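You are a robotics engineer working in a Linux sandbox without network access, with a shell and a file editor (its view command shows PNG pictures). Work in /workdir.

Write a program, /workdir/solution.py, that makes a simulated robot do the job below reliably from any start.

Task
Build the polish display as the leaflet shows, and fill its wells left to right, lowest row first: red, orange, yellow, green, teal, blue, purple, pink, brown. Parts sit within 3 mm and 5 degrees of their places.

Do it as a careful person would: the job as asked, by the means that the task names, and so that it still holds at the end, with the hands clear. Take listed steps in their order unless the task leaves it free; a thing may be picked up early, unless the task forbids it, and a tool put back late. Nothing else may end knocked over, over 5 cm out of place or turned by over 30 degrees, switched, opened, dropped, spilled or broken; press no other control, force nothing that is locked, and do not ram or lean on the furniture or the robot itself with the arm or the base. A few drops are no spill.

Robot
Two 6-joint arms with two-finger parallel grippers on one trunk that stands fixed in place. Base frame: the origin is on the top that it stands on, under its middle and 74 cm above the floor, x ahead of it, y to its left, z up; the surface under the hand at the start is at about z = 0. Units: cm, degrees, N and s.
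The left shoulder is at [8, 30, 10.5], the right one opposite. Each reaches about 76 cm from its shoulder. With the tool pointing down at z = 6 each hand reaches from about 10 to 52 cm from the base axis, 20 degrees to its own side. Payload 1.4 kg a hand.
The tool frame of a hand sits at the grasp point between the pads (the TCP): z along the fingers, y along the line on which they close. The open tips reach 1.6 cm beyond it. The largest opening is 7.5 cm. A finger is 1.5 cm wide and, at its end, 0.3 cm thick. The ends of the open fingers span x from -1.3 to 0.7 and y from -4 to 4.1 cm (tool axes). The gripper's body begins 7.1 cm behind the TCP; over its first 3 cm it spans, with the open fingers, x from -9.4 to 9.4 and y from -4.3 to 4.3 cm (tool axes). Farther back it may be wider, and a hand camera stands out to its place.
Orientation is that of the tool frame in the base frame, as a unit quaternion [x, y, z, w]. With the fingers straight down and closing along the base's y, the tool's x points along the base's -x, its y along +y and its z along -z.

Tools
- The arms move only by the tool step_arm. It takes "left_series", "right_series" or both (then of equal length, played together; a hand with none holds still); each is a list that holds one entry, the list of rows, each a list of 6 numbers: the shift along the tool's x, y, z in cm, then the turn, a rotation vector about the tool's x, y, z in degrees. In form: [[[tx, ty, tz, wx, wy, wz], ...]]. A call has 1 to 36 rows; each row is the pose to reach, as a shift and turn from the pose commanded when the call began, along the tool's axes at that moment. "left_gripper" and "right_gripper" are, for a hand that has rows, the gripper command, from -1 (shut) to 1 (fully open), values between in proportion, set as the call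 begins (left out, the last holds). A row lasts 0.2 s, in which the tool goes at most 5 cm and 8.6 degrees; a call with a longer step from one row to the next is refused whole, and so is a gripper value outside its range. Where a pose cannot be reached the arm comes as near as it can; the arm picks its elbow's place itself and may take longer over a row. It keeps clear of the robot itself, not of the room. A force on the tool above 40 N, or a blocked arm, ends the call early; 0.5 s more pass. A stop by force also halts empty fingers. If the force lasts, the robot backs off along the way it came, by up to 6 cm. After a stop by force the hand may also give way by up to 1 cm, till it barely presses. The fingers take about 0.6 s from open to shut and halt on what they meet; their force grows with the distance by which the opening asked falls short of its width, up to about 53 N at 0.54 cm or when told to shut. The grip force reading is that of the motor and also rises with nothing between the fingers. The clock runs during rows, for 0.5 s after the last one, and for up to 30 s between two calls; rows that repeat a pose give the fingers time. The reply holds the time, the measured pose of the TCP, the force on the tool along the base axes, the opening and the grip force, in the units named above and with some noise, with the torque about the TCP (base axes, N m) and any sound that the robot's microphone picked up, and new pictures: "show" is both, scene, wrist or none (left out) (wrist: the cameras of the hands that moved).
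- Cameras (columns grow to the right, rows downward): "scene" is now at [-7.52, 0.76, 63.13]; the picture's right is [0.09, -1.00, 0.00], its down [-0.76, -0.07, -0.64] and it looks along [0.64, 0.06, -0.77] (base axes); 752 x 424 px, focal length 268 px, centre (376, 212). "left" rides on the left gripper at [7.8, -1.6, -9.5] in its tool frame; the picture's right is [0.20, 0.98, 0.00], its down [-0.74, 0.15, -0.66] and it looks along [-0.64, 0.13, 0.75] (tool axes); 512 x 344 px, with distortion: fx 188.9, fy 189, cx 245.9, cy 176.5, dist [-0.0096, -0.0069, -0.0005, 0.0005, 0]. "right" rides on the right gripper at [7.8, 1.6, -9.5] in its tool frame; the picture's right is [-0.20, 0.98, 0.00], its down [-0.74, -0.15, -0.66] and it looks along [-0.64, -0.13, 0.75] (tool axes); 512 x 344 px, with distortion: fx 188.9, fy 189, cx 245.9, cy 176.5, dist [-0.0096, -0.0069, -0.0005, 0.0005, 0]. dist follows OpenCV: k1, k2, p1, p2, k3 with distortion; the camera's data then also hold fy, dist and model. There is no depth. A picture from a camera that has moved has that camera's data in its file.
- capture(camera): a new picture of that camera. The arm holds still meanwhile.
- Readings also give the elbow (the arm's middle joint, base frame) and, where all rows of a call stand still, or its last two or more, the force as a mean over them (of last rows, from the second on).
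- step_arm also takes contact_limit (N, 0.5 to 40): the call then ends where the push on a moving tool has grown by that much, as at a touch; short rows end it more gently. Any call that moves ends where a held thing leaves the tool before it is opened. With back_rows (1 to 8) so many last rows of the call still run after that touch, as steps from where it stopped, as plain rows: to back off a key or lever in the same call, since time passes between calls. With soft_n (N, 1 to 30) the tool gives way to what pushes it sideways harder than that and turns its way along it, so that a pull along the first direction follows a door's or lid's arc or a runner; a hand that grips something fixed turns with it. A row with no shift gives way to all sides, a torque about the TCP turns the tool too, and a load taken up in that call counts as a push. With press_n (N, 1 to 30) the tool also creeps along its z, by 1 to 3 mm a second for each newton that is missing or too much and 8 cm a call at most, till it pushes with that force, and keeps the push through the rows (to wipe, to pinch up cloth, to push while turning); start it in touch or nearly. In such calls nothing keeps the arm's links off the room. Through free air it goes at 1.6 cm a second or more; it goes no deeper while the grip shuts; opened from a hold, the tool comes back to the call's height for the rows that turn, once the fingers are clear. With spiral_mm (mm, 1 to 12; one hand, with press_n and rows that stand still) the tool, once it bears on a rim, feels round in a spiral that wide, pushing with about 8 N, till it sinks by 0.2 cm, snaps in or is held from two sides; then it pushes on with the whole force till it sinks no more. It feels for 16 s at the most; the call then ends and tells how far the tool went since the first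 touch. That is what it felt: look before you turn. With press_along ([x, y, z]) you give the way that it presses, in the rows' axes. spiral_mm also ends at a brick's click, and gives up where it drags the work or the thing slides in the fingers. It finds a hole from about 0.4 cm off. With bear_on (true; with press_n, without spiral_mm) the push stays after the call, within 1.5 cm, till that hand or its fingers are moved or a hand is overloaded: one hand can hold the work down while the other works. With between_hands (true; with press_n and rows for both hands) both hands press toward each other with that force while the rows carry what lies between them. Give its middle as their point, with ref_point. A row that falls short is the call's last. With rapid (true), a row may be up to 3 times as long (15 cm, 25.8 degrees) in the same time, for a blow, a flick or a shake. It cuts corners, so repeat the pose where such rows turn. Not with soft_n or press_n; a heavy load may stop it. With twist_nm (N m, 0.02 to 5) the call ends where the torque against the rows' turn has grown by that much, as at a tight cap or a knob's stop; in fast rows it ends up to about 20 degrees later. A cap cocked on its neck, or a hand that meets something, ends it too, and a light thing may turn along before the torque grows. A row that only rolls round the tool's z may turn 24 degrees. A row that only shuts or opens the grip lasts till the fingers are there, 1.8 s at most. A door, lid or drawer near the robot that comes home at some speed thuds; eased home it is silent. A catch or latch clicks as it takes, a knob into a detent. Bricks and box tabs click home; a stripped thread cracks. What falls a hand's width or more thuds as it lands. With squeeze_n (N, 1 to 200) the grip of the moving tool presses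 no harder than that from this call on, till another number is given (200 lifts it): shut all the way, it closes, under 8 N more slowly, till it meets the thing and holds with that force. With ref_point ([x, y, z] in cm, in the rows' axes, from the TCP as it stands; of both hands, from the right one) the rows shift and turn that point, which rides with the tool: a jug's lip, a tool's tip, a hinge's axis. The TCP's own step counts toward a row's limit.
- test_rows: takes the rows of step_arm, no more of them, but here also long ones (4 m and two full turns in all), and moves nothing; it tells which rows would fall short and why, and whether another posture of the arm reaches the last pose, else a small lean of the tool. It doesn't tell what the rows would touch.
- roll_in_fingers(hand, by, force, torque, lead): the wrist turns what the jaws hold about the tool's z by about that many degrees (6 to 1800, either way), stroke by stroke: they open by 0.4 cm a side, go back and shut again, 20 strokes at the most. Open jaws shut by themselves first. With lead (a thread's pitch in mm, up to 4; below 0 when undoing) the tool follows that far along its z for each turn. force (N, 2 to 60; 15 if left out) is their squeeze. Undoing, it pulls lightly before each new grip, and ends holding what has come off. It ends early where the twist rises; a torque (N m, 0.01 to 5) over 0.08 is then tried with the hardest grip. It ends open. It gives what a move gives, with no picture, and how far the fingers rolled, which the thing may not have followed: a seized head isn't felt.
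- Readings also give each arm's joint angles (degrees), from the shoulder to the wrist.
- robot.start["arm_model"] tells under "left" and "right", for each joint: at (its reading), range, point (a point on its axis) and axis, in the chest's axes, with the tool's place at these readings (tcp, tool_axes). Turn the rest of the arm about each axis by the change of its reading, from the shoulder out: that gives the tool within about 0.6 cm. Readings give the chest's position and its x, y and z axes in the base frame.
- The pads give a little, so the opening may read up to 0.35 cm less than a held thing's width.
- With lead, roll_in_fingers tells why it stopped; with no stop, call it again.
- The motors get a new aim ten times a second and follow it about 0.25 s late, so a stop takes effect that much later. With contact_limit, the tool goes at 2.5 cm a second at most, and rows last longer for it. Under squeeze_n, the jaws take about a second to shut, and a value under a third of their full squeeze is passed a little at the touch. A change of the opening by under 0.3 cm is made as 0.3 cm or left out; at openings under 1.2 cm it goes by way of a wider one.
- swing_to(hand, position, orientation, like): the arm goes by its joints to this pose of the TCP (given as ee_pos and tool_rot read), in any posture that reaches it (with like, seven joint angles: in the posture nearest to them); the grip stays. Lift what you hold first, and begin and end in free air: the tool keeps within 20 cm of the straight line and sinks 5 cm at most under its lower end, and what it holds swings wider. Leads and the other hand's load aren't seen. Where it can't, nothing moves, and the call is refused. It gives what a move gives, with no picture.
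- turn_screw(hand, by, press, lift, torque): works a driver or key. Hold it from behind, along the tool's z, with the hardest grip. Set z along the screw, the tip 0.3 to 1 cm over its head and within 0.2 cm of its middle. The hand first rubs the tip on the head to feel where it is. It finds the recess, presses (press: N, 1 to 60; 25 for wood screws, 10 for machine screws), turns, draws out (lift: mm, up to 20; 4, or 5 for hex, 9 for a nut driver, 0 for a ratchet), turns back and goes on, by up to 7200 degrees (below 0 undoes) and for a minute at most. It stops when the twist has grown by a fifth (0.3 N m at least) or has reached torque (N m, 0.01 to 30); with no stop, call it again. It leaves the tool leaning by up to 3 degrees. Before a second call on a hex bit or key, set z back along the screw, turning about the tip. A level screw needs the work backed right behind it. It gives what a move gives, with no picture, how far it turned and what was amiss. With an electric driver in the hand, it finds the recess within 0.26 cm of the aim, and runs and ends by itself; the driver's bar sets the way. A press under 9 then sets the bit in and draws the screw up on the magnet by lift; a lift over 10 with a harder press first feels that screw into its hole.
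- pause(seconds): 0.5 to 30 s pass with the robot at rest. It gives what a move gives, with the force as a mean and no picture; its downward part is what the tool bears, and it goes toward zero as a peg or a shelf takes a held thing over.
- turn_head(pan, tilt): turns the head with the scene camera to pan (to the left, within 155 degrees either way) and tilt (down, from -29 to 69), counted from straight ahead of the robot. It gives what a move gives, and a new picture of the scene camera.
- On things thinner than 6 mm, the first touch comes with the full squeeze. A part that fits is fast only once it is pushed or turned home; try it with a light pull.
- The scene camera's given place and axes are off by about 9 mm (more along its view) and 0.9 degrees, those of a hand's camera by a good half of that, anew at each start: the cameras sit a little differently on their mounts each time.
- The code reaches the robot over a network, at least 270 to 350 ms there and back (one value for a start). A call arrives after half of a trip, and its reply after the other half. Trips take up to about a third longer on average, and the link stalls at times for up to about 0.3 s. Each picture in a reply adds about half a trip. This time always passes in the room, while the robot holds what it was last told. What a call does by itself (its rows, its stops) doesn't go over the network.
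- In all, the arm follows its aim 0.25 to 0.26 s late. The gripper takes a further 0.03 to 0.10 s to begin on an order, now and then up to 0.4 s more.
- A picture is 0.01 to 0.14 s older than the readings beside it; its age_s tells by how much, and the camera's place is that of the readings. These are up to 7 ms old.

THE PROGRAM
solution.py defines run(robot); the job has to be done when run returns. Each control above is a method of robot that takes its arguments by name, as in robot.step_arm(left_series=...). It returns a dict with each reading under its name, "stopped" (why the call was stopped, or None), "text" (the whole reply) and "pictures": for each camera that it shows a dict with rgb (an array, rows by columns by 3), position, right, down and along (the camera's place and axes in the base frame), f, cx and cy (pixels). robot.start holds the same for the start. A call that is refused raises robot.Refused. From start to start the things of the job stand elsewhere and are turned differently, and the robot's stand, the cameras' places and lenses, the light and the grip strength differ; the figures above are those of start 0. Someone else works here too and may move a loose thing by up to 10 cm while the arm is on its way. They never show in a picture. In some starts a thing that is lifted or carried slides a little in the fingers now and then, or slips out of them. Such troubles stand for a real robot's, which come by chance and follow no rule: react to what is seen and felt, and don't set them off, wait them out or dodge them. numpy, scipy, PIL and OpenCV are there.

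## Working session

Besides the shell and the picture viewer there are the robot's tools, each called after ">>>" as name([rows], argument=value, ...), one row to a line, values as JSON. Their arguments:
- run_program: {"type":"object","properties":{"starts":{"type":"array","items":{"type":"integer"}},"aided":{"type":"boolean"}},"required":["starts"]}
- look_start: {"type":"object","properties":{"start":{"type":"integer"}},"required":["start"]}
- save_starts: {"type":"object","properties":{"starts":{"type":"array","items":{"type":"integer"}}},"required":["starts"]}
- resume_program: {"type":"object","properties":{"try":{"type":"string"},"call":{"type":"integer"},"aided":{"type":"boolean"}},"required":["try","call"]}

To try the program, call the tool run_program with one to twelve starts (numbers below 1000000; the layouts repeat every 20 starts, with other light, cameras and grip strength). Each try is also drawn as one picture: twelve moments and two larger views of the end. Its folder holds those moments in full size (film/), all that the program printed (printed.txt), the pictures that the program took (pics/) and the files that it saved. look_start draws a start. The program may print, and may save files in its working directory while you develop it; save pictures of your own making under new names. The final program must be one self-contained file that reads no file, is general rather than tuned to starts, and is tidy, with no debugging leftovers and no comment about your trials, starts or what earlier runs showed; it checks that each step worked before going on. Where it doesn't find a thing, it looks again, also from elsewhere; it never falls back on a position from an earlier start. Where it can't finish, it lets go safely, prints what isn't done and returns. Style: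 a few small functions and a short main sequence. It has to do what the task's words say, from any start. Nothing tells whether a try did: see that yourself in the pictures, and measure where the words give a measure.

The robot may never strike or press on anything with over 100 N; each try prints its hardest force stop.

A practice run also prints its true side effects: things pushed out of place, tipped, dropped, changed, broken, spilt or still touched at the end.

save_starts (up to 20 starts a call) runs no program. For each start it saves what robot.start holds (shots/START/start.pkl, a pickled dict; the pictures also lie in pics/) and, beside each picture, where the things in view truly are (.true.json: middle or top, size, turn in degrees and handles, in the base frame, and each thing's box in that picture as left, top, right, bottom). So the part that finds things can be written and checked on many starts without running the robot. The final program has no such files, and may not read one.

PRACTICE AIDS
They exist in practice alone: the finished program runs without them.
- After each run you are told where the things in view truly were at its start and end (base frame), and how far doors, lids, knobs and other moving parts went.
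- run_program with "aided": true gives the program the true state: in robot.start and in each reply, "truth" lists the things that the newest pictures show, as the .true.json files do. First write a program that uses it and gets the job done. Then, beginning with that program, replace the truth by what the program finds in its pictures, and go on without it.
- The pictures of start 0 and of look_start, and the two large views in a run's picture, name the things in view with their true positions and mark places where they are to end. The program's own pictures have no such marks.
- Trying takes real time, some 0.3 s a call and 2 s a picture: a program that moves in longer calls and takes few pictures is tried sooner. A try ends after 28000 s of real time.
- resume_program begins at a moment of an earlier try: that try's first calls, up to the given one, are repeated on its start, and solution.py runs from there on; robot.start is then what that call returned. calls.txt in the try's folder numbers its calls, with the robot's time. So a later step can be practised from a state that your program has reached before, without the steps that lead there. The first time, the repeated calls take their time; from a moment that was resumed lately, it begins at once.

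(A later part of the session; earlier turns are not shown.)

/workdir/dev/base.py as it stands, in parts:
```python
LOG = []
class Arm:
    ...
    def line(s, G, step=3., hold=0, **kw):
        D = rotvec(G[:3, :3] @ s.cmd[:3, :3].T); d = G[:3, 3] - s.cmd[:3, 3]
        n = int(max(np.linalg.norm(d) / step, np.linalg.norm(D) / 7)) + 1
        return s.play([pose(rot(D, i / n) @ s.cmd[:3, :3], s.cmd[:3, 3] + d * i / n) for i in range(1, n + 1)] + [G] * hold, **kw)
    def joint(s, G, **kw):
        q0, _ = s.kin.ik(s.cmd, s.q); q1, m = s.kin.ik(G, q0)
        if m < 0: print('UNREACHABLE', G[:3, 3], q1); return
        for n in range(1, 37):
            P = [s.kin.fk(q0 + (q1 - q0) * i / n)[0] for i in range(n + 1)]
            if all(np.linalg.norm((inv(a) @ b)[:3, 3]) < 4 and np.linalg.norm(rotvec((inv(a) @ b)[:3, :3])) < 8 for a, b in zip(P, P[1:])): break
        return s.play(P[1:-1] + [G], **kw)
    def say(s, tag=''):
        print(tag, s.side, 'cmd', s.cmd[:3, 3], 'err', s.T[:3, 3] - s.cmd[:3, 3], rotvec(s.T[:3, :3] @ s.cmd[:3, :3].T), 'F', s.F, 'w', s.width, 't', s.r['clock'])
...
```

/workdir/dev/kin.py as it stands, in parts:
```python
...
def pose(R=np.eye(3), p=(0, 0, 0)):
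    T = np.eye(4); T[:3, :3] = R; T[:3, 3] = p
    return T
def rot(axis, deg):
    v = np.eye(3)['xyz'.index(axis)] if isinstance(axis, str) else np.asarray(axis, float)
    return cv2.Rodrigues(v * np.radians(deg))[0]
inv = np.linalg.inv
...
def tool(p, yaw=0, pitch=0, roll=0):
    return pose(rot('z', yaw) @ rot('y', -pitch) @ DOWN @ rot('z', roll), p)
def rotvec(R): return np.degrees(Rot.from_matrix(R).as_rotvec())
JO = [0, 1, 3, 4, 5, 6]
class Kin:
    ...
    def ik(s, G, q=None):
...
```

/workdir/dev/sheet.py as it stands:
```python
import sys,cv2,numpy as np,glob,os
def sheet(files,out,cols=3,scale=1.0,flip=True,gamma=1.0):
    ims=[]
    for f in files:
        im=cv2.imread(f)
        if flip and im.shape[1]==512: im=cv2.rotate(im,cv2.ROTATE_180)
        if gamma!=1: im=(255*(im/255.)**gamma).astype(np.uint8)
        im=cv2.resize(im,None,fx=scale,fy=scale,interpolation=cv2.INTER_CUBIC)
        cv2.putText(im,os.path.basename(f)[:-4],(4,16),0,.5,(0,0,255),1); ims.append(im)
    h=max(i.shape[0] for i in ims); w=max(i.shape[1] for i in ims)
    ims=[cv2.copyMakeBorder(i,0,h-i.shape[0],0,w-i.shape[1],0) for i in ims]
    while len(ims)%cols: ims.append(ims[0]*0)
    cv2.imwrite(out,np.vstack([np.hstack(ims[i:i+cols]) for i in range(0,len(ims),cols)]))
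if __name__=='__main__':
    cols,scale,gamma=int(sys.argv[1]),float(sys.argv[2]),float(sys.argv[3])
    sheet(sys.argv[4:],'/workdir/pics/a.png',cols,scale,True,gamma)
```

View /workdir/pics/a.png

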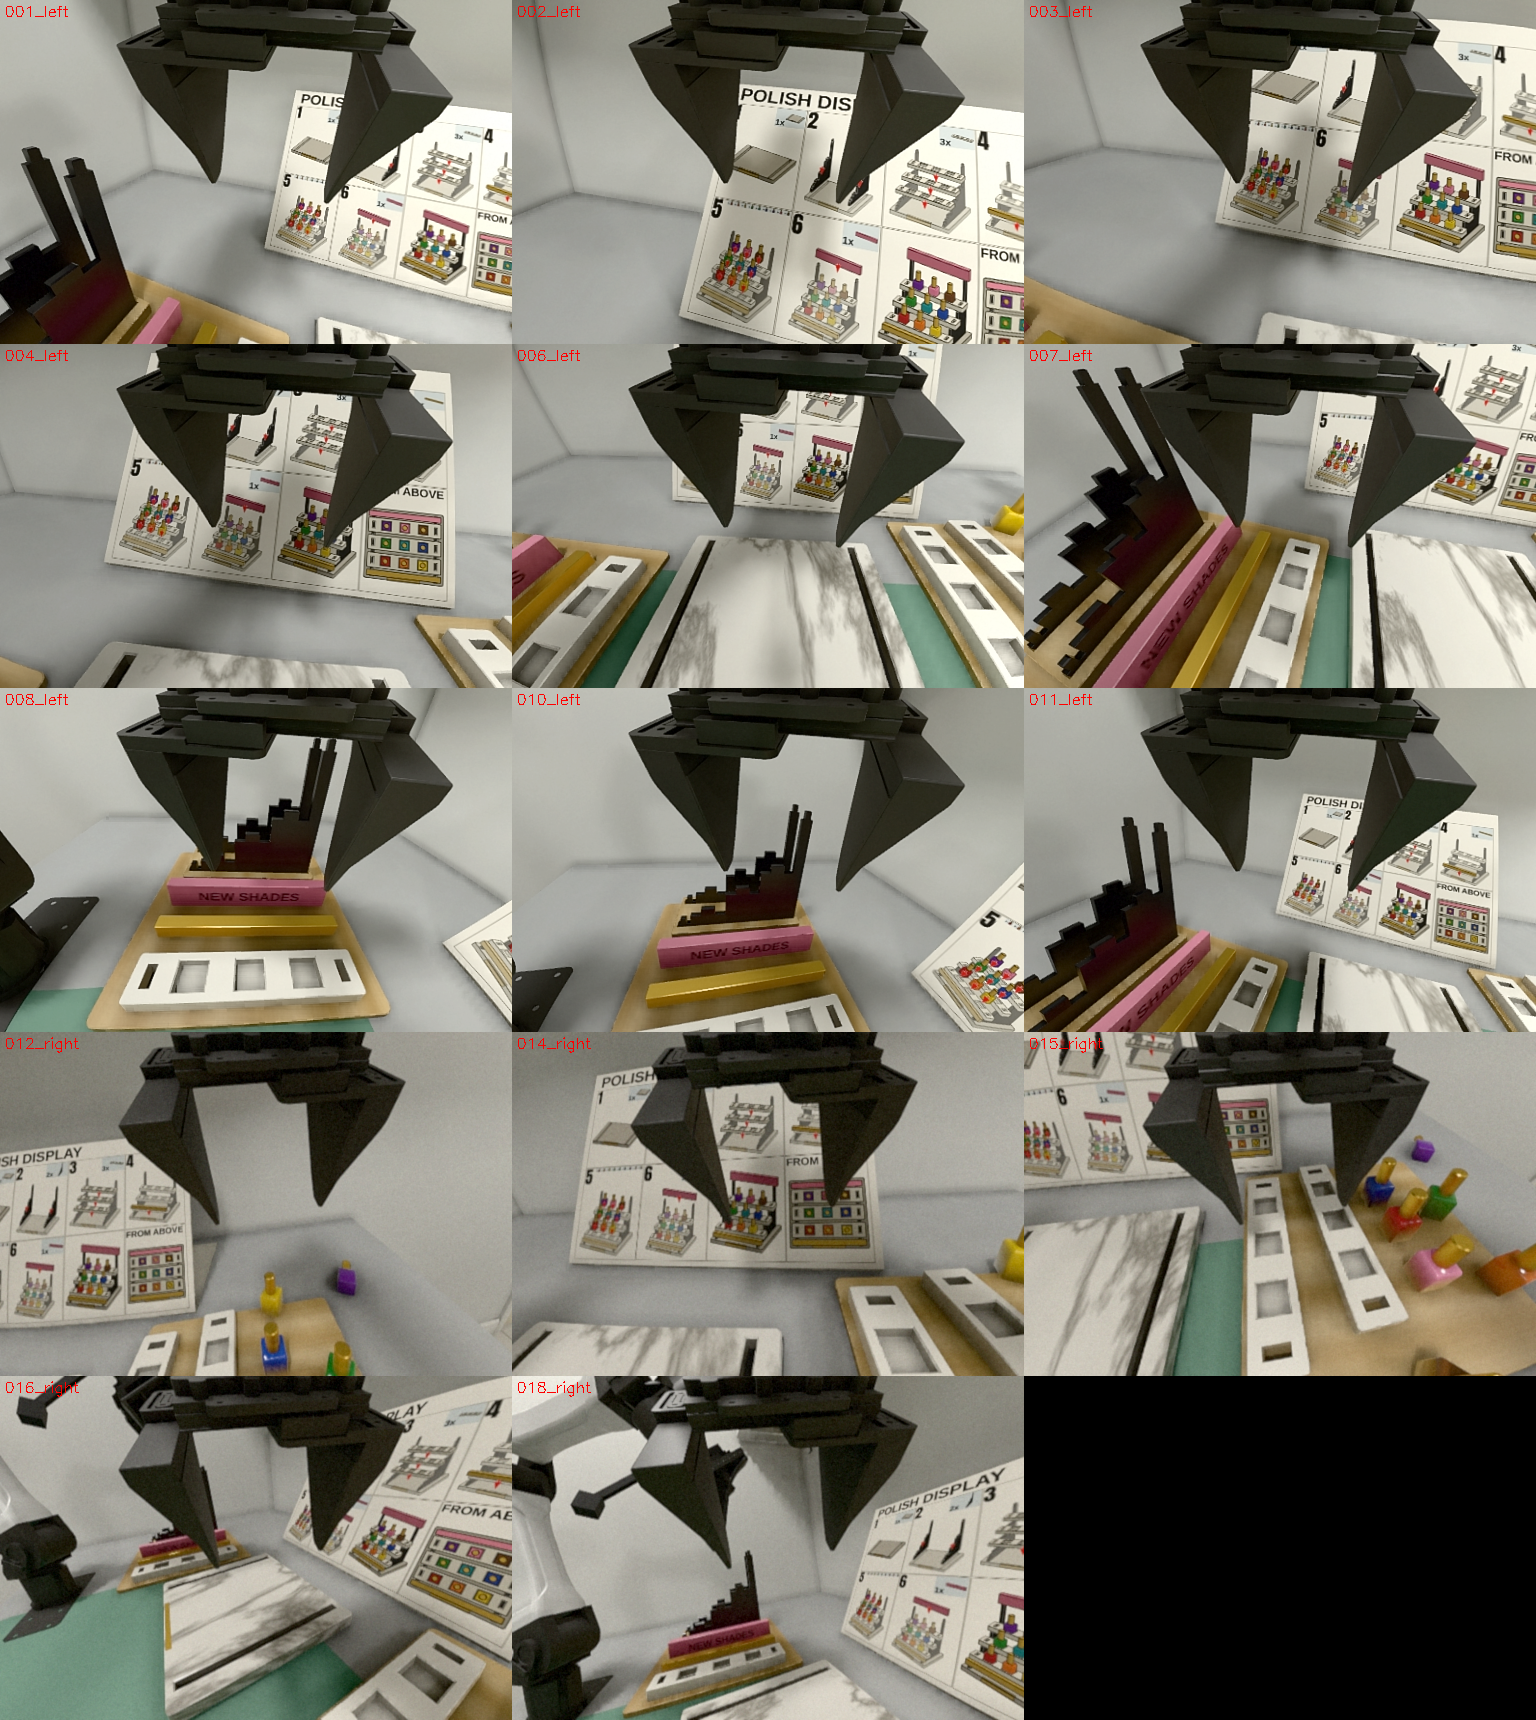

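```bash
cd /workdir; python3 -c "
import cv2,numpy as np
def L(n): return cv2.rotate(cv2.imread(f'runs/003_start0/pics/{n}.png'),cv2.ROTATE_180)
a=cv2.resize(L('002_left')[80:344,160:512],None,fx=3,fy=3,interpolation=cv2.INTER_CUBIC)
b=L('008_left')[40:330,100:400]; b=(255*(b/255.)**.6).astype(np.uint8)
b=cv2.resize(b,None,fx=792/290,fy=792/290,interpolation=cv2.INTER_CUBIC)
cv2.imwrite('pics/a.png',np.hstack([a,b]))
"
```

```text
(no output)
```

View /workdir/pics/a.png

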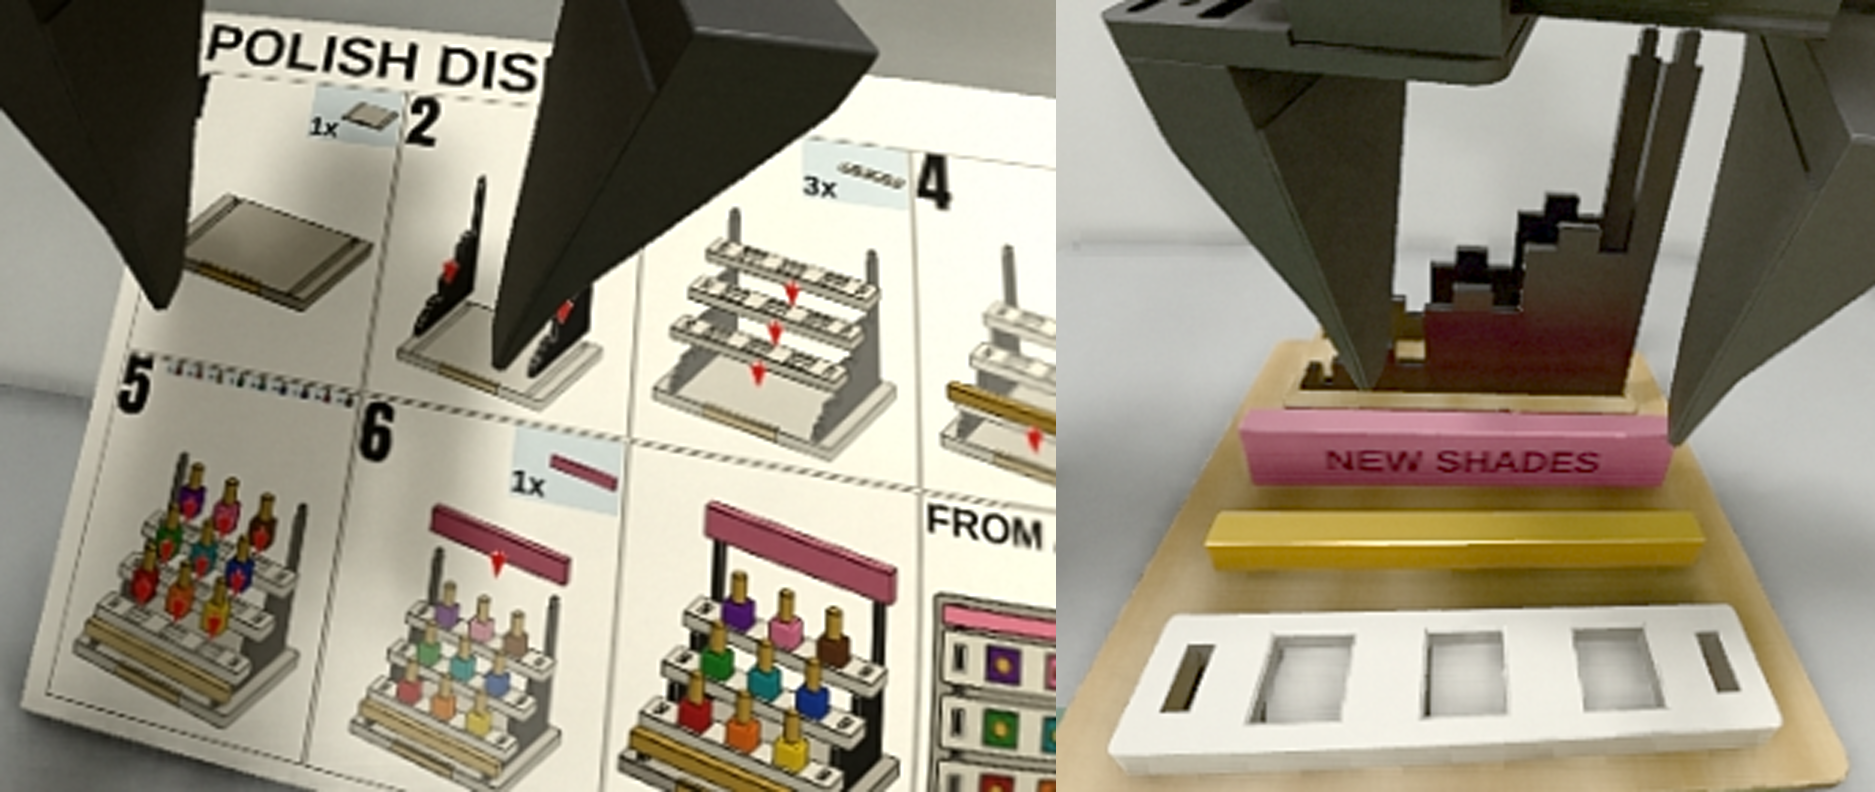

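```bash
cd /workdir; ls runs/003_start0/film; python3 -c "
import cv2
im=cv2.imread('runs/003_start0/film.png'); print(im.shape)
h=im.shape[0]; cv2.imwrite('pics/a.png',im[int(h*.52):])"; head -c 600 runs/003_start0/printed.txt;  python3 -c "
import pickle
s,L=pickle.load(open('runs/003_start0/log.pkl','rb'))
print(L[0][2].keys())
for i in (0,6,7,8,13): print([(t['name'],t['centre']) for t in L[i][2]['truth']])
print(L[0][2]['truth'][0])"
```

```text
00_0s.png
01_6s.png
02_6s.png
03_13s.png
04_13s.png
05_19s.png
06_19s.png
07_26s.png
08_26s.png
09_29s.png
10_29s.png
11_29s.png
(1000, 1280, 3)
dict_keys(['stopped', 'text', 'clock', 'left_ee_pos', 'left_tool_rot', 'left_wrist_force', 'left_torque', 'left_width', 'left_finger_force', 'left_joint angles', 'left_elbow', 'right_ee_pos', 'right_tool_rot', 'right_wrist_force', 'right_torque', 'right_width', 'right_finger_force', 'right_joint angles', 'right_elbow', 'chest position', 'chest axes', 'head pan, tilt', 'truth', 'pictures', 'arm_model'])
[{'name': 'marble display foot', 'centre': [34.3, 9.0, 0.9], 'size': [22.0, 20.0, 1.8], 'yaw': -90.0, 'tilt': 0, 'foot_top_z': [0.0, 1.8]}, {'name': 'stepped side panel', 'centre': [30.6, 47.5, dict_keys(['stopped', 'text', 'clock', 'left_ee_pos', 'left_tool_rot', 'left_wrist_force', 'left_torque', 'left_width', 'left_finger_force', 'left_joint angles', 'left_elbow', 'right_ee_pos', 'right_tool_rot', 'right_wrist_force', 'right_torque', 'right_width', 'right_finger_force', 'right_joint angles', 'right_elbow', "left joints allow a turn about the tool's z of", 'chest position', 'chest axes', 'head pan, tilt', 'truth', 'pictures'])
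[('marble display foot', [34.3, 9.0, 0.9]), ('stepped side panel', [30.6, 47.5, 11.0]), ('stepped side panel', [30.3, 42.1, 11.0]), ('white display shelf', [29.3, 27.0, 1.6]), ('square red gel bottle', [37.3, -24.2, 4.0]), ('square orange gel bottle', [30.6, -31.0, 4.0]), ('square yellow gel bottle', [49.8, -25.0, 4.0]), ('white display shelf', [37.3, -10.0, 1.6]), ('square green gel bottle', [39.4, -30.3, 4.0]), ('square teal gel bottle', [16.5, -13.1, 3.2]), ('square blue gel bottle', [42.5, -24.2, 4.0]), ('white display shelf', [39.1, -17.8, 1.6]), ('square purple gel bottle', [53.3, -38.4, 1.3]), ('square pink gel bottle', [32.1, -24.2, 4.0]), ('square brown gel bottle', [24.7, -20.2, 4.0]), ('gold front rail', [29.7, 32.5, 1.7])]
[('marble display foot', [34.3, 9.0, 0.9]), ('stepped side panel', [30.6, 47.5, 11.0]), ('stepped side panel', [30.3, 42.1, 11.0]), ('white display shelf', [29.3, 27.0, 1.6]), ('square red gel bottle', [37.3, -24.2, 4.0]), ('square orange gel bottle', [30.6, -31.0, 4.0]), ('square yellow gel bottle', [49.8, -25.0, 4.0]), ('white display shelf', [37.3, -10.0, 1.6]), ('square green gel bottle', [39.4, -30.3, 4.0]), ('square teal gel bottle', [16.5, -13.1, 3.2]), ('square blue gel bottle', [42.5, -24.2, 4.0]), ('white display shelf', [39.1, -17.8, 1.6]), ('square purple gel bottle', [53.3, -38.4, 1.3]), ('square pink gel bottle', [32.1, -24.2, 4.0]), ('square brown gel bottle', [24.7, -20.2, 4.0]), ('gold front rail', [29.7, 32.5, 1.7])]
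[('marble display foot', [34.3, 9.0, 0.9]), ('stepped side panel', [30.6, 47.5, 11.0]), ('stepped side panel', [30.3, 42.1, 11.0]), ('white display shelf', [29.3, 27.0, 1.6]), ('square red gel bottle', [37.3, -24.2, 4.0]), ('square orange gel bottle', [30.6, -31.0, 4.0]), ('square yellow gel bottle', [49.8, -25.0, 4.0]), ('white display shelf', [37.3, -10.0, 1.6]), ('square green gel bottle', [39.4, -30.3, 4.0]), ('square teal gel bottle', [16.5, -13.1, 3.2]), ('square blue gel bottle', [42.5, -24.2, 4.0]), ('white display shelf', [39.1, -17.8, 1.6]), ('square purple gel bottle', [53.3, -38.4, 1.3]), ('square pink gel bottle', [32.1, -24.2, 4.0]), ('square brown gel bottle', [24.7, -20.2, 4.0]), ('gold front rail', [29.7, 32.5, 1.7])]
[('marble display foot', [34.3, 9.0, 0.9]), ('stepped side panel', [30.6, 47.5, 11.0]), ('stepped side panel', [30.3, 42.1, 11.0]), ('white display shelf', [29.3, 27.0, 1.6]), ('square red gel bottle', [37.3, -24.2, 4.0]), ('square orange gel bottle', [30.6, -31.0, 4.0]), ('square yellow gel bottle', [49.8, -25.0, 4.0]), ('white display shelf', [37.3, -10.0, 1.6]), ('square green gel bottle', [39.4, -30.3, 4.0]), ('square teal gel bottle', [16.5, -13.1, 3.2]), ('square blue gel bottle', [42.5, -24.2, 4.0]), ('white display shelf', [39.1, -17.8, 1.6]), ('square purple gel bottle', [53.3, -38.4, 1.3]), ('square pink gel bottle', [32.1, -24.2, 4.0]), ('square brown gel bottle', [24.7, -20.2, 4.0]), ('gold front rail', [29.7, 32.5, 1.7])]
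[('marble display foot', [34.3, 9.0, 0.9]), ('stepped side panel', [30.6, 47.5, 11.0]), ('stepped side panel', [30.3, 42.1, 11.0]), ('white display shelf', [29.3, 27.0, 1.6]), ('square red gel bottle', [37.3, -24.2, 4.0]), ('square orange gel bottle', [30.6, -31.0, 4.0]), ('square yellow gel bottle', [49.8, -25.0, 4.0]), ('white display shelf', [37.3, -10.0, 1.6]), ('square green gel bottle', [39.4, -30.3, 4.0]), ('square teal gel bottle', [16.5, -13.1, 3.2]), ('square blue gel bottle', [42.5, -24.2, 4.0]), ('white display shelf', [39.1, -17.8, 1.6]), ('square purple gel bottle', [53.3, -38.4, 1.3]), ('square pink gel bottle', [32.1, -24.2, 4.0]), ('square brown gel bottle', [24.7, -20.2, 4.0]), ('gold front rail', [29.7, 32.5, 1.7])]
{'name': 'marble display foot', 'centre': [34.3, 9.0, 0.9], 'size': [22.0, 20.0, 1.8], 'yaw': -90.0, 'tilt': 0, 'foot_top_z': [0.0, 1.8]}
```

View /workdir/pics/a.png

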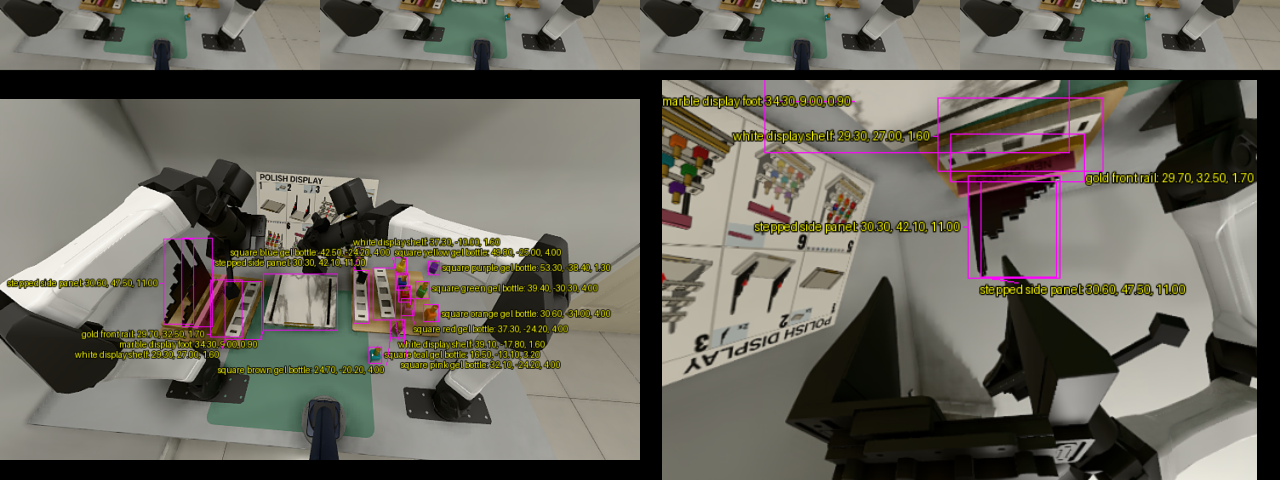

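```bash
cd /workdir/dev && cat > e2.py <<'E'
def run(robot):
    L, R = Arm(robot, 'left'), Arm(robot, 'right')
    foot = [t for t in robot.start['truth'] if 'foot' in t['name']][0]['centre']
    rng = np.random.default_rng(1)
    for a, sg in ((L, 1), (R, -1)):
        a.line(tool((36, sg * 27, 15), 0, 12))
        n = 0
        while n < 22:
            yaw = rng.uniform(-100, 30) * sg; pitch = rng.uniform(0, 45); 
            p = np.array([foot[0] + rng.uniform(-8, 10), foot[1] + rng.uniform(-10, 10), rng.uniform(8, 24)])
            az = np.degrees(np.arctan2(p[1] - 30 * sg, p[0] - 6))
            G = tool(p, az + rng.uniform(-20, 20), pitch, 0); G = tool(p, az, pitch, az - yaw)
            if a.kin.ik(G, a.q)[1] < 2: continue
            C = G @ [7.8, 0, -9.5, 1]; d = inv(G)[:3, :3] @ (np.array(foot) - C[:3]); d /= np.linalg.norm(d)
            if d @ [-.33, 0, .94] < .88 or C[2] < 14: continue
            a.joint(G, show='wrist', hold=0) if False else a.joint(G, show='wrist'); n += 1
            if n % 6 == 0:
                for dx in (.3, .6, .3, 0): a.line(pose(p=(dx, dx * .5, 0)) @ G, show='wrist', hold=1); a.say('small')
        a.joint(tool((30, sg * 27, 18), 0, 20))
        if sg < 0: break
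        a.joint(tool((18, 36, 26), 20, 40))
    pickle.dump((robot.start, LOG), open('log.pkl', 'wb'))
E
cat kin.py base.py e2.py > ../solution.py
```

```text
(no output)
```

>>> run_program(starts=[0,3], aided=true)

```text
start 0: the program ran to its end; ended at 146 s after 73 calls; force stops 0; side effects: none; picture: runs/004_start0/film.png
truly, at the start (base frame, cm): marble display foot middle [34.3, 9.0, 0.9], turned -90.0 degrees; stepped side panel middle [30.6, 47.5, 11.0], turned -94.0 degrees; stepped side panel middle [30.3, 42.1, 11.0], turned -94.0 degrees; white display shelf middle [29.3, 27.0, 1.6], turned -4.0 degrees; square red gel bottle middle [37.3, -24.2, 4.0], turned -90.0 degrees; square orange gel bottle middle [30.6, -31.0, 4.0], turned -173.0 degrees; square yellow gel bottle middle [49.8, -25.0, 4.0], turned 151.0 degrees; white display shelf middle [37.3, -10.0, 1.6], turned 0.0 degrees; square green gel bottle middle [39.4, -30.3, 4.0], turned -123.0 degrees; square teal gel bottle middle [16.5, -13.1, 3.2], turned -173.0 degrees; square blue gel bottle middle [42.5, -24.2, 4.0], turned -90.0 degrees; white display shelf middle [39.1, -17.8, 1.6], turned 2.0 degrees; square purple gel bottle middle [53.3, -38.4, 1.3], turned -118.0 degrees; square pink gel bottle middle [32.1, -24.2, 4.0], turned -90.0 degrees; square brown gel bottle middle [24.7, -20.2, 4.0], turned 47.0 degrees; gold front rail middle [29.7, 32.5, 1.7], turned -4.0 degrees
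truly, at the end (base frame, cm): marble display foot middle [34.3, 9.0, 0.9], turned -90.0 degrees; stepped side panel middle [30.6, 47.5, 11.0], turned -94.0 degrees; stepped side panel middle [30.3, 42.1, 11.0], turned -94.0 degrees; white display shelf middle [29.3, 27.0, 1.6], turned -4.0 degrees; square red gel bottle middle [37.3, -24.2, 4.0], turned -90.0 degrees; square orange gel bottle middle [30.6, -31.0, 4.0], turned -173.0 degrees; square yellow gel bottle middle [49.8, -25.0, 4.0], turned 151.0 degrees; white display shelf middle [37.3, -10.0, 1.6], turned 0.0 degrees; square green gel bottle middle [39.4, -30.3, 4.0], turned -123.0 degrees; square teal gel bottle middle [16.5, -13.1, 3.2], turned -173.0 degrees; square blue gel bottle middle [42.5, -24.2, 4.0], turned -90.0 degrees; white display shelf middle [39.1, -17.8, 1.6], turned 2.0 degrees; square purple gel bottle middle [53.3, -38.4, 1.3], turned -118.0 degrees; square pink gel bottle middle [32.1, -24.2, 4.0], turned -90.0 degrees; square brown gel bottle middle [24.7, -20.2, 4.0], turned 47.0 degrees; gold front rail middle [29.7, 32.5, 1.7], turned -4.0 degrees
 0.01] [ 0.04 -0.11  0.09] F [-2.9  2.  -1.8] w 7.5 t 19.9
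small left cmd [31.22  0.61 12.12] err [-0.04 -0.02 -0.01] [ 0.14  0.01 -0.16] F [ 1.4 -0.4  0.6] w 7.5 t 21.3
small left cmd [30.92  0.46 12.12] err [-0.04  0.04 -0.06] [ 0.11  0.11 -0.28] F [ 2.6 -2.8  0.6] w 7.5 t 22.7
small left cmd [35.99  5.33 14.33] err [-0.05  0.12 -0.07] [ 0.09 -0.18 -0.12] F [-1.7  0.7  0.2] w 7.5 t 41.6
small left cmd [36.29  5.48 14.33] err [ 0.    0.06 -0.1 ] [ 0.06 -0.17 -0.01] F [-1.7  2.1 -1.5] w 7.5 t 43.1
small left cmd [35.99  5.33 14.33] err [ 0.06  0.07 -0.12] [ 0.13 -0.09 -0.24] F [ 1.9 -0.8  0.5] w 7.5 t 44.5
small left cmd [35.69  5.18 14.33] err [-0.03 -0.01 -0.11] [ 0.15  0.02 -0.26] F [ 2.4 -2.   1.5] w 7.5 t 45.8
small left cmd [29.19 13.5  12.42] err [-0.04 -0.03 -0.07] [ 0.23  0.2  -0.04] F [ 1.4 -1.8  1.2] w 7.5 t 59.6
small left cmd [29.49 13.65 12.42] err [-0.06  0.05 -0.02] [ 0.24  0.04 -0.02] F [-1.  -0.2 -1.2] w 7.5 t 61.0
small left cmd [29.19 13.5  12.42] err [-0.    0.01 -0.03] [ 0.13 -0.02 -0.36] F [ 0.9 -1.1  1. ] w 7.5 t 62.4
small left cmd [28.89 13.35 12.42] err [ 0.02  0.09 -0.01] [-0.05 -0.03 -0.3 ] F [ 0.   0.4 -0.5] w 7.5 t 63.8
small right cmd [33.55 11.43 12.  ] err [-0.07  0.12  0.04] [ 0.2  -0.03 -0.05] F [-2.2 -3.8 -2.9] w 7.5 t 88.9
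small right cmd [33.85 11.58 12.  ] err [-0.04  0.    0.03] [ 0.26 -0.25 -0.24] F [-2.8 -4.9 -1.6] w 7.5 t 90.3
small right cmd [33.55 11.43 12.  ] err [-0.02 -0.01 -0.16] [-0.03  0.08 -0.05] F [3.3 3.9 1.5] w 7.5 t 91.7
small right cmd [33.25 11.28 12.  ] err [ 0.02 -0.04 -0.14] [-0.2   0.09  0.02] F [3.2 3.8 1.9] w 7.5 t 93.1
small right cmd [34.19 -0.34 10.69] err [-0.13 -0.08 -0.12] [-0.12  0.03 -0.05] F [-2.8 -1.8 -1.1] w 7.5 t 108.5
small right cmd [34.49 -0.19 10.69] err [-0.02  0.04 -0.01] [ 0.01 -0.07 -0.16] F [-3.2 -2.3 -1. ] w 7.5 t 109.9
small right cmd [34.19 -0.34 10.69] err [ 0.04  0.01 -0.17] [-0.11  0.14 -0.03] F [2.  1.7 0.9] w 7.5 t 111.3
small right cmd [33.89 -0.49 10.69] err [ 0.04 -0.07 -0.06] [-0.11  0.14 -0.03] F [1.4 3.2 0.7] w 7.5 t 112.7
small right cmd [39.01  3.52 13.62] err [-0.05 -0.12 -0.01] [ 0.14 -0.07  0.21] F [-3.4 -3.8 -1.7] w 7.5 t 129.2
small right cmd [39.31  3.67 13.62] err [-0.08 -0.11 -0.06] [ 0.04 -0.07  0.19] F [7.4 6.1 2.7] w 7.5 t 130.6
small right cmd [39.01  3.52 13.62] err [-0.07 -0.14 -0.15] [-0.08  0.16  0.32] F [5.  3.2 1.2] w 7.5 t 132.0
small right cmd [38.71  3.37 13.62] err [-0.07 -0.14 -0.08] [-0.08  0.16  0.32] F [3.9 3.5 1.9] w 7.5 t 133.4

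start 3: the program ran to its end; ended at 152 s after 73 calls; force stops 0; side effects: none; picture: runs/004_start3/film.png
truly, at the start (base frame, cm): marble display foot middle [38.8, 16.1, 0.9], turned -96.0 degrees; stepped side panel middle [34.9, 54.0, 11.0], turned -91.0 degrees; stepped side panel middle [34.8, 48.6, 11.0], turned -91.0 degrees; white display shelf middle [34.6, 33.4, 1.6], turned -1.0 degrees; square red gel bottle middle [35.9, -15.2, 4.0], turned -86.0 degrees; square orange gel bottle middle [31.1, -21.7, 4.0], turned -86.0 degrees; square yellow gel bottle middle [51.7, -14.0, 3.2], turned 88.0 degrees; white display shelf middle [35.0, -1.0, 1.6], turned 4.0 degrees; square green gel bottle middle [45.0, -21.7, 4.0], turned 162.0 degrees; square teal gel bottle middle [24.8, -24.8, 4.0], turned -23.0 degrees; square blue gel bottle middle [41.1, -14.9, 4.0], turned -86.0 degrees; white display shelf middle [35.5, -8.2, 1.6], turned 4.0 degrees; square purple gel bottle middle [34.3, -28.4, 1.3], turned -14.0 degrees; square pink gel bottle middle [30.7, -15.5, 4.0], turned -86.0 degrees; square brown gel bottle middle [12.8, -9.8, 3.2], turned -11.0 degrees; gold front rail middle [34.7, 39.0, 1.7], turned -1.0 degrees
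truly, at the end (base frame, cm): marble display foot middle [38.8, 16.1, 0.9], turned -96.0 degrees; stepped side panel middle [34.9, 54.0, 11.0], turned -91.0 degrees; stepped side panel middle [34.8, 48.6, 11.0], turned -91.0 degrees; white display shelf middle [34.6, 33.4, 1.6], turned -1.0 degrees; square red gel bottle middle [35.9, -15.2, 4.0], turned -86.0 degrees; square orange gel bottle middle [31.1, -21.7, 4.0], turned -86.0 degrees; square yellow gel bottle middle [51.7, -14.0, 3.2], turned 88.0 degrees; white display shelf middle [35.0, -1.0, 1.6], turned 4.0 degrees; square green gel bottle middle [45.0, -21.7, 4.0], turned 162.0 degrees; square teal gel bottle middle [24.8, -24.8, 4.0], turned -23.0 degrees; square blue gel bottle middle [41.1, -14.9, 4.0], turned -86.0 degrees; white display shelf middle [35.5, -8.2, 1.6], turned 4.0 degrees; square purple gel bottle middle [34.3, -28.4, 1.3], turned -14.0 degrees; square pink gel bottle middle [30.7, -15.5, 4.0], turned -86.0 degrees; square brown gel bottle middle [12.8, -9.8, 3.2], turned -11.0 degrees; gold front rail middle [34.7, 39.0, 1.7], turned -1.0 degrees
08  0.07] [ 0.08 -0.04  0.01] F [-0.4  0.2  0.3] w 7.5 t 17.7
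small left cmd [38.23  6.37 12.2 ] err [-0.    0.03  0.01] [ 0.12  0.29 -0.23] F [ 3.8 -2.3  1.2] w 7.5 t 19.2
small left cmd [37.93  6.22 12.2 ] err [-0.   -0.01 -0.03] [ 0.12  0.29 -0.23] F [ 3.3 -2.2  1.6] w 7.5 t 20.6
small left cmd [36.41 23.19  9.99] err [-0.06  0.04 -0.07] [0.2  0.12 0.21] F [-0.8 -0.8  0.1] w 7.5 t 41.3
small left cmd [36.71 23.34  9.99] err [-0.03  0.01  0.03] [ 0.25 -0.11  0.22] F [-2.3  0.1 -0.4] w 7.5 t 42.8
small left cmd [36.41 23.19  9.99] err [0.06 0.04 0.01] [ 0.25 -0.    0.1 ] F [ 2.2 -0.4  0.6] w 7.5 t 44.2
small left cmd [36.11 23.04  9.99] err [ 0.04  0.03 -0.02] [ 0.16 -0.02 -0.05] F [2.4 0.8 0.3] w 7.5 t 45.6
small left cmd [43.24 17.66 10.54] err [-0.03  0.04  0.13] [-0.13 -0.02 -0.02] F [-3.2  1.3 -1.1] w 7.5 t 62.4
small left cmd [43.54 17.81 10.54] err [ 0.01 -0.02  0.06] [ 0.03 -0.03 -0.01] F [-2.6  0.6 -1.6] w 7.5 t 63.9
small left cmd [43.24 17.66 10.54] err [ 0.04  0.04 -0.08] [ 0.14  0.37 -0.17] F [ 1.6  0.2 -1.6] w 7.5 t 65.3
small left cmd [42.94 17.51 10.54] err [ 0.01  0.12 -0.02] [ 0.06  0.29 -0.18] F [ 2.6 -0.6  0.1] w 7.5 t 66.7
small right cmd [38.44 15.95 15.54] err [-0.   -0.09  0.07] [-0.07 -0.28 -0.02] F [-2.2 -3.2 -2.2] w 7.5 t 93.7
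small right cmd [38.74 16.1  15.54] err [-0.03 -0.04  0.14] [-0.05 -0.25 -0.13] F [-2.8 -3.8 -1.6] w 7.5 t 95.1
small right cmd [38.44 15.95 15.54] err [-0.   -0.08 -0.09] [-0.38  0.02 -0.1 ] F [2.7 3.4 1.3] w 7.5 t 96.5
small right cmd [38.14 15.8  15.54] err [-0.08 -0.09 -0.15] [-0.39  0.07  0.14] F [4.9 4.7 2.1] w 7.5 t 97.9
small right cmd [38.57  6.93 10.9 ] err [-0.05 -0.11 -0.03] [-0.31  0.2  -0.12] F [-2.2 -1.  -1.3] w 7.5 t 117.7
small right cmd [38.87  7.08 10.9 ] err [ 0.02 -0.03  0.02] [-0.14 -0.   -0.26] F [-2.3 -1.6 -0.9] w 7.5 t 119.2
small right cmd [38.57  6.93 10.9 ] err [-0.01 -0.08 -0.24] [-0.31  0.2  -0.12] F [3.  2.4 0.5] w 7.5 t 120.6
small right cmd [38.27  6.78 10.9 ] err [ 0.   -0.04 -0.1 ] [-0.31  0.2  -0.12] F [1.  1.8 0.8] w 7.5 t 122.0
small right cmd [37.64 10.72  9.83] err [ 0.06  0.02 -0.06] [ 0.31 -0.26 -0.04] F [-3.8 -2.5 -1.1] w 7.5 t 136.3
small right cmd [37.94 10.87  9.83] err [ 0.02 -0.   -0.04] [ 0.2  -0.29 -0.06] F [-3.8 -4.1 -1.6] w 7.5 t 137.7
small right cmd [37.64 10.72  9.83] err [ 0.03  0.03 -0.09] [-0.01 -0.11  0.02] F [-4.1 -4.6 -2.7] w 7.5 t 139.1
small right cmd [37.34 10.57  9.83] err [ 0.02 -0.01 -0.2 ] [-0.23  0.17  0.04] F [3.4 3.3 0.9] w 7.5 t 140.5
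```

```bash
cd /workdir; ls runs
```

```text
002_start1
003_start0
004_start0
004_start3
```

```bash
cd /workdir; python3 dev/sheet.py 3 1 1 $(ls runs/004_start0/pics/*left.png | grep -v 000_ | head -6) $(ls runs/004_start3/pics/*right.png | grep -v 000_ | head -3)
```

```text
(no output)
```

View /workdir/pics/a.png

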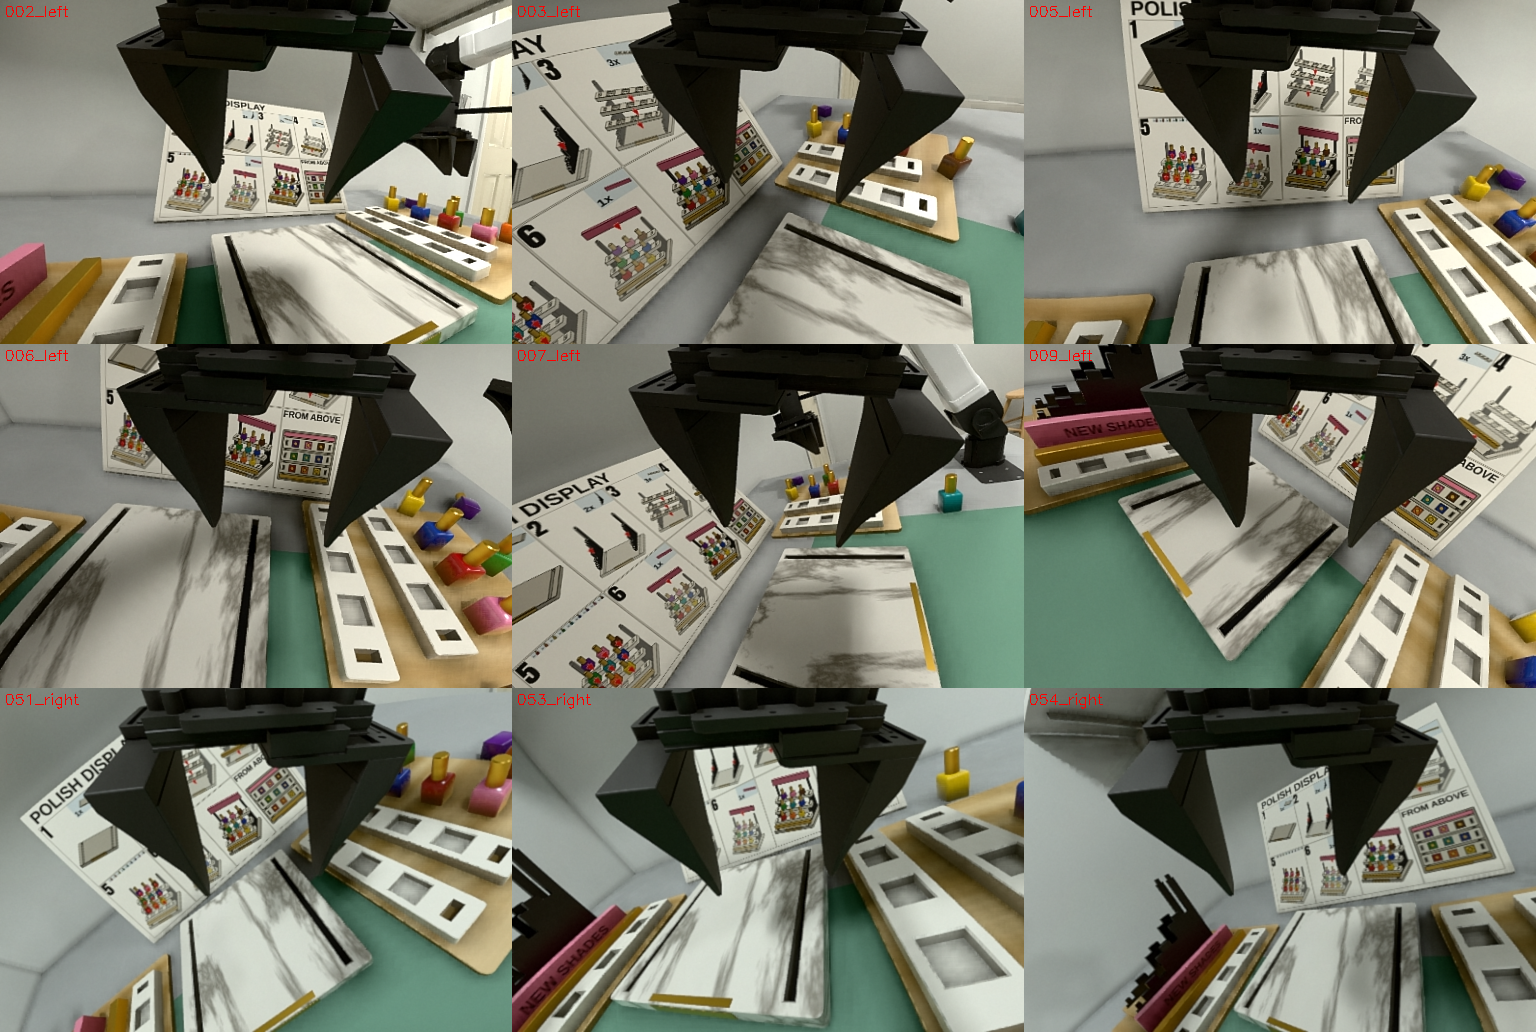

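```bash
cd /workdir/dev && cat > fit0.py <<'E'
from kin import *
from scipy.optimize import least_squares
np.set_printoptions(precision=2, suppress=True, linewidth=170)
def expm(x): return pose(cv2.Rodrigues(np.asarray(x[3:6],float))[0], x[:3])
def logm(T): return np.r_[T[:3,3], cv2.Rodrigues(T[:3,:3].copy())[0].ravel()]
def xf(T,P): return P @ T[:3,:3].T + T[:3,3]
class Shot:
    def __init__(s, p):
        s.p=p; s.rgb=p['rgb']; s.f=p['f']; s.fy=p.get('fy',s.f); s.c=np.array([p['cx'],p['cy']]); s.k=np.array(p.get('dist',np.zeros(5)))
        s.T=pose(Rot.from_matrix(np.c_[p['right'],p['down'],p['along']]).as_matrix(),p['position'])
        s.img=s.rgb.astype(np.float32); s.h,s.w=s.img.shape[:2]
        s.gray=s.img.mean(2); s.G={}
        s.mask=np.zeros((s.h,s.w),bool)
    def proj(s,P):
        z=np.maximum(P[...,2],.5); x,y=P[...,0]/z,P[...,1]/z
        r=np.minimum(x*x+y*y,3.5); k=s.k; g=1+r*(k[0]+r*(k[1]+r*k[4]))
        return np.stack([s.f*(x*g+2*k[2]*x*y+k[3]*(r+2*x*x)), s.fy*(y*g+k[2]*(r+2*y*y)+2*k[3]*x*y)],-1)+s.c
    def ray(s,uv):
        K=np.array([[s.f,0,s.c[0]],[0,s.fy,s.c[1]],[0,0,1]])
        q=cv2.undistortPoints(np.asarray(uv,float).reshape(-1,1,2),K,s.k).reshape(-1,2)
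        return np.c_[q,np.ones(len(q))]
    def grad(s,sig):
        if sig not in s.G:
            b=cv2.GaussianBlur(s.gray,(0,0),sig); s.G[sig]=np.dstack([cv2.Sobel(b,-1,1,0),cv2.Sobel(b,-1,0,1)])/8*sig*2.5
        return s.G[sig]
def rect(cx,cy,lx,ly,z,pol,step=.5,m=.25,n=None):
    # points, tangents, brighter-side direction
    P=[];T=[];S=[]
    for ax,L,W in ((0,lx,ly),(1,ly,lx)):
        k=n[ax] if n else max(2,int(L/step))
        for sg in (-1,1):
            for t in np.linspace(-L/2+m,L/2-m,k):
                p=[cx,cy,z]; p[ax]+=t; p[1-ax]+=sg*W/2; P.append(p); T.append(np.eye(3)[ax]); S.append(-sg*pol*np.eye(3)[1-ax])
    return np.c_[P,T,S]
def view(s,T,E):
    u=s.proj(xf(T,E[:,:3])); t=s.proj(xf(T,E[:,:3]+.05*E[:,3:6]))-u; b=s.proj(xf(T,E[:,:3]+.05*E[:,6:9]))-u
    n=np.c_[-t[:,1],t[:,0]]; n/=np.linalg.norm(n,axis=1)[:,None]+1e-9; n*=np.where((n*b).sum(1)<0,-1,1)[:,None]
    ok=(u[:,0]>3)&(u[:,0]<s.w-4)&(u[:,1]>3)&(u[:,1]<s.h-4)&(xf(T,E[:,:3])[:,2]>2)
    i=np.clip(u,0,[s.w-1,s.h-1]).astype(int); ok&=~s.mask[i[:,1],i[:,0]]
    return u,n,ok
def search(s,u,n,R):
    d=np.arange(-R-1,R+1.01,.5); X=(u[:,None]+d[None,:,None]*n[:,None]).astype(np.float32)
    g=(cv2.remap(s.grad(.7),X[...,0],X[...,1],cv2.INTER_LINEAR)*n[:,None]).sum(2)
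    w=g*np.exp(-.5*(d/R)**2); w[:,[0,-1]]=-1e9
    pk=np.zeros_like(g,bool); pk[:,1:-1]=(g[:,1:-1]>=g[:,:-2])&(g[:,1:-1]>g[:,2:])
    j=np.clip(np.where(pk,w,-1e9).argmax(1),2,len(d)-3); i=np.arange(len(u))
    a,b,c=g[i,j-2],g[i,j],g[i,j+2]
    return d[j]+np.clip(.5*(a-c)/np.minimum(a-2*b+c,-1e-6),-.5,.5), b*pk[i,j]
def jac(s,T,P):
    u=s.proj(xf(T,P)); return np.stack([(s.proj(xf(expm(1e-4*e)@T,P))-u)/1e-4 for e in np.eye(6)],-1)
def refine(s,T,E,C,T0,Rs=(5,4,3,2,2,1.5)):
    W=inv(C)
    for R in Rs:
        u,n,ok=view(s,T,E)
        if ok.sum()<10: return T,0,W,9
        d,g=search(s,u[ok],n[ok],R); J=np.einsum('ij,ijk->ik',n[ok],jac(s,T,E[ok,:3])); x0=logm(T@inv(T0)); x=np.zeros(6)
        for it in range(4):
            w=(g>8)*np.minimum(g/30,1)/(1+((d-J@x)/(R*.25))**2)**2/.5**2
            H=J.T@(J*w[:,None])+W; x=np.linalg.solve(H,J.T@(w*d)-W@x0)
        T=expm(x)@T
    r=d-J@x; good=(g>8)&(abs(r)<.7)
    return T,good.sum(),H,good.mean()
def coarse(s,T,E,C,N=3000):
    rng=np.random.default_rng(0); u,n,ok=view(s,T,E); Lc=np.linalg.cholesky(C)
    k=np.where(xf(T,E[:,:3])[:,2]>2)[0][::2]; u,n=u[k],n[k]; J=jac(s,T,E[k,:3])@Lc
    Z=rng.normal(size=(N,6))
    for sig,sp in ((4,.25),(2.5,.12),(1.5,0)):
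        G=s.grad(sig)*~s.mask[...,None]; X=(u+np.einsum('ijk,nk->nij',J,Z)).astype(np.float32)
        g=(cv2.remap(G,X[...,0],X[...,1],cv2.INTER_LINEAR)*n).sum(2)
        sc=np.tanh(g/25).sum(1)-.3*(Z**2).sum(1); o=np.argsort(-sc)
        if sp: Z=Z[o[:40]][rng.integers(40,size=N//2)]+sp*rng.normal(size=(N//2,6))
    return [expm(Lc@z)@T for z in Z[o[:6]]]
def draw(s,T,E,k=2):
    im=cv2.resize(s.rgb[...,::-1],None,fx=k,fy=k,interpolation=cv2.INTER_CUBIC).copy(); u,n,ok=view(s,T,E)
    for p in u[ok]: cv2.circle(im,tuple(((p+.5)*k-.5).round().astype(int)),1,(0,0,255),-1)
    return cv2.rotate(im,cv2.ROTATE_180) if s.w==512 else im
def load(run):
    st,L=pickle.load(open(f'/workdir/runs/{run}/log.pkl','rb')); S=[]
    for side,cmd,r in L:
        for c,p in r['pictures'].items():
            s=Shot(p); s.side=c; s.r=r; s.cmd=cmd; S.append(s)
            if c!='scene':
                s.q=np.array(r[c+'_joint angles'])[JO]; s.tool=pose(Rot.from_quat(r[c+'_tool_rot']).as_matrix(), r[c+'_ee_pos'])
    for c in ('left','right'):
        Q=[s for s in S if s.side==c]
        if len(Q)>5:
            m=np.percentile([s.gray for s in Q],85,axis=0)<75
            m=cv2.dilate(m.astype(np.uint8),np.ones((9,9),np.uint8))>0
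            for s in Q: s.mask=m
    return st,S
def true_pose(t):
    return pose(rot('z',t['yaw']+90),[t['centre'][0],t['centre'][1],t['foot_top_z'][0]])
E
cat > t2.py <<'E'
from fit0 import *
st,S=load('004_start0')
TF=true_pose([t for t in st['truth'] if 'foot' in t['name']][0])
E=np.vstack([rect(0,0,20,22,1.8,1,m=1)]+[rect(0,y,18.6,1.0,1.8,-1,step=.3) for y in(-9,9)])
C=np.diag(np.r_[[.7]*3,[.06]*3]**2); ims=[]
for s in S[:32:4]:
    T0=inv(s.T)@TF
    T,n,H,fr=max((refine(s,T,E,C,T0) for T in coarse(s,T0,E,C)),key=lambda a:a[1])
    D=(TF@inv(T)); print(n,round(fr,2),D[:3,3]-s.T[:3,3],rotvec(D[:3,:3]@s.T[:3,:3].T))
    # rectified top view
    g=np.stack(np.meshgrid(np.arange(12,-12,-.05),np.arange(11,-11,-.05)),-1)[...,::-1]
    u=s.proj(xf(T,np.dstack([g,np.full(g.shape[:2],1.8)]))).astype(np.float32)
    im=cv2.remap(s.rgb[...,::-1].copy(),u[...,0],u[...,1],cv2.INTER_CUBIC)
    for p in E[:,:2]: cv2.circle(im,(int(round((12-p[1])*20)),int(round((11-p[0])*20))),1,(0,0,255),-1)
    ims.append(im)
cv2.imwrite('../pics/a.png',np.vstack([np.hstack(ims[:3]),np.hstack(ims[3:6])]))
E
python3 t2.py
```

```text
237 0.64 [ 0.28  0.25 -0.08] [-0.96 -0.41  1.89]
203 0.73 [-0.4  -0.14 -0.06] [-0.6  -1.4   2.52]
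191 0.57 [ 0.38 -0.43 -0.59] [ 1.34 -1.48  2.21]
184 0.61 [-0.19 -0.06  0.36] [ 0.02 -0.5   2.  ]
127 0.52 [-0.32 -0.56 -0.04] [ 0.46 -1.29  2.33]
205 0.64 [0.33 0.1  0.03] [-0.93 -0.84  2.07]
178 0.75 [-1.04 -0.39  0.27] [ 0.83 -3.76  2.26]
236 0.66 [-0.18 -0.09 -0.07] [-0.2  -1.64  2.45]
```

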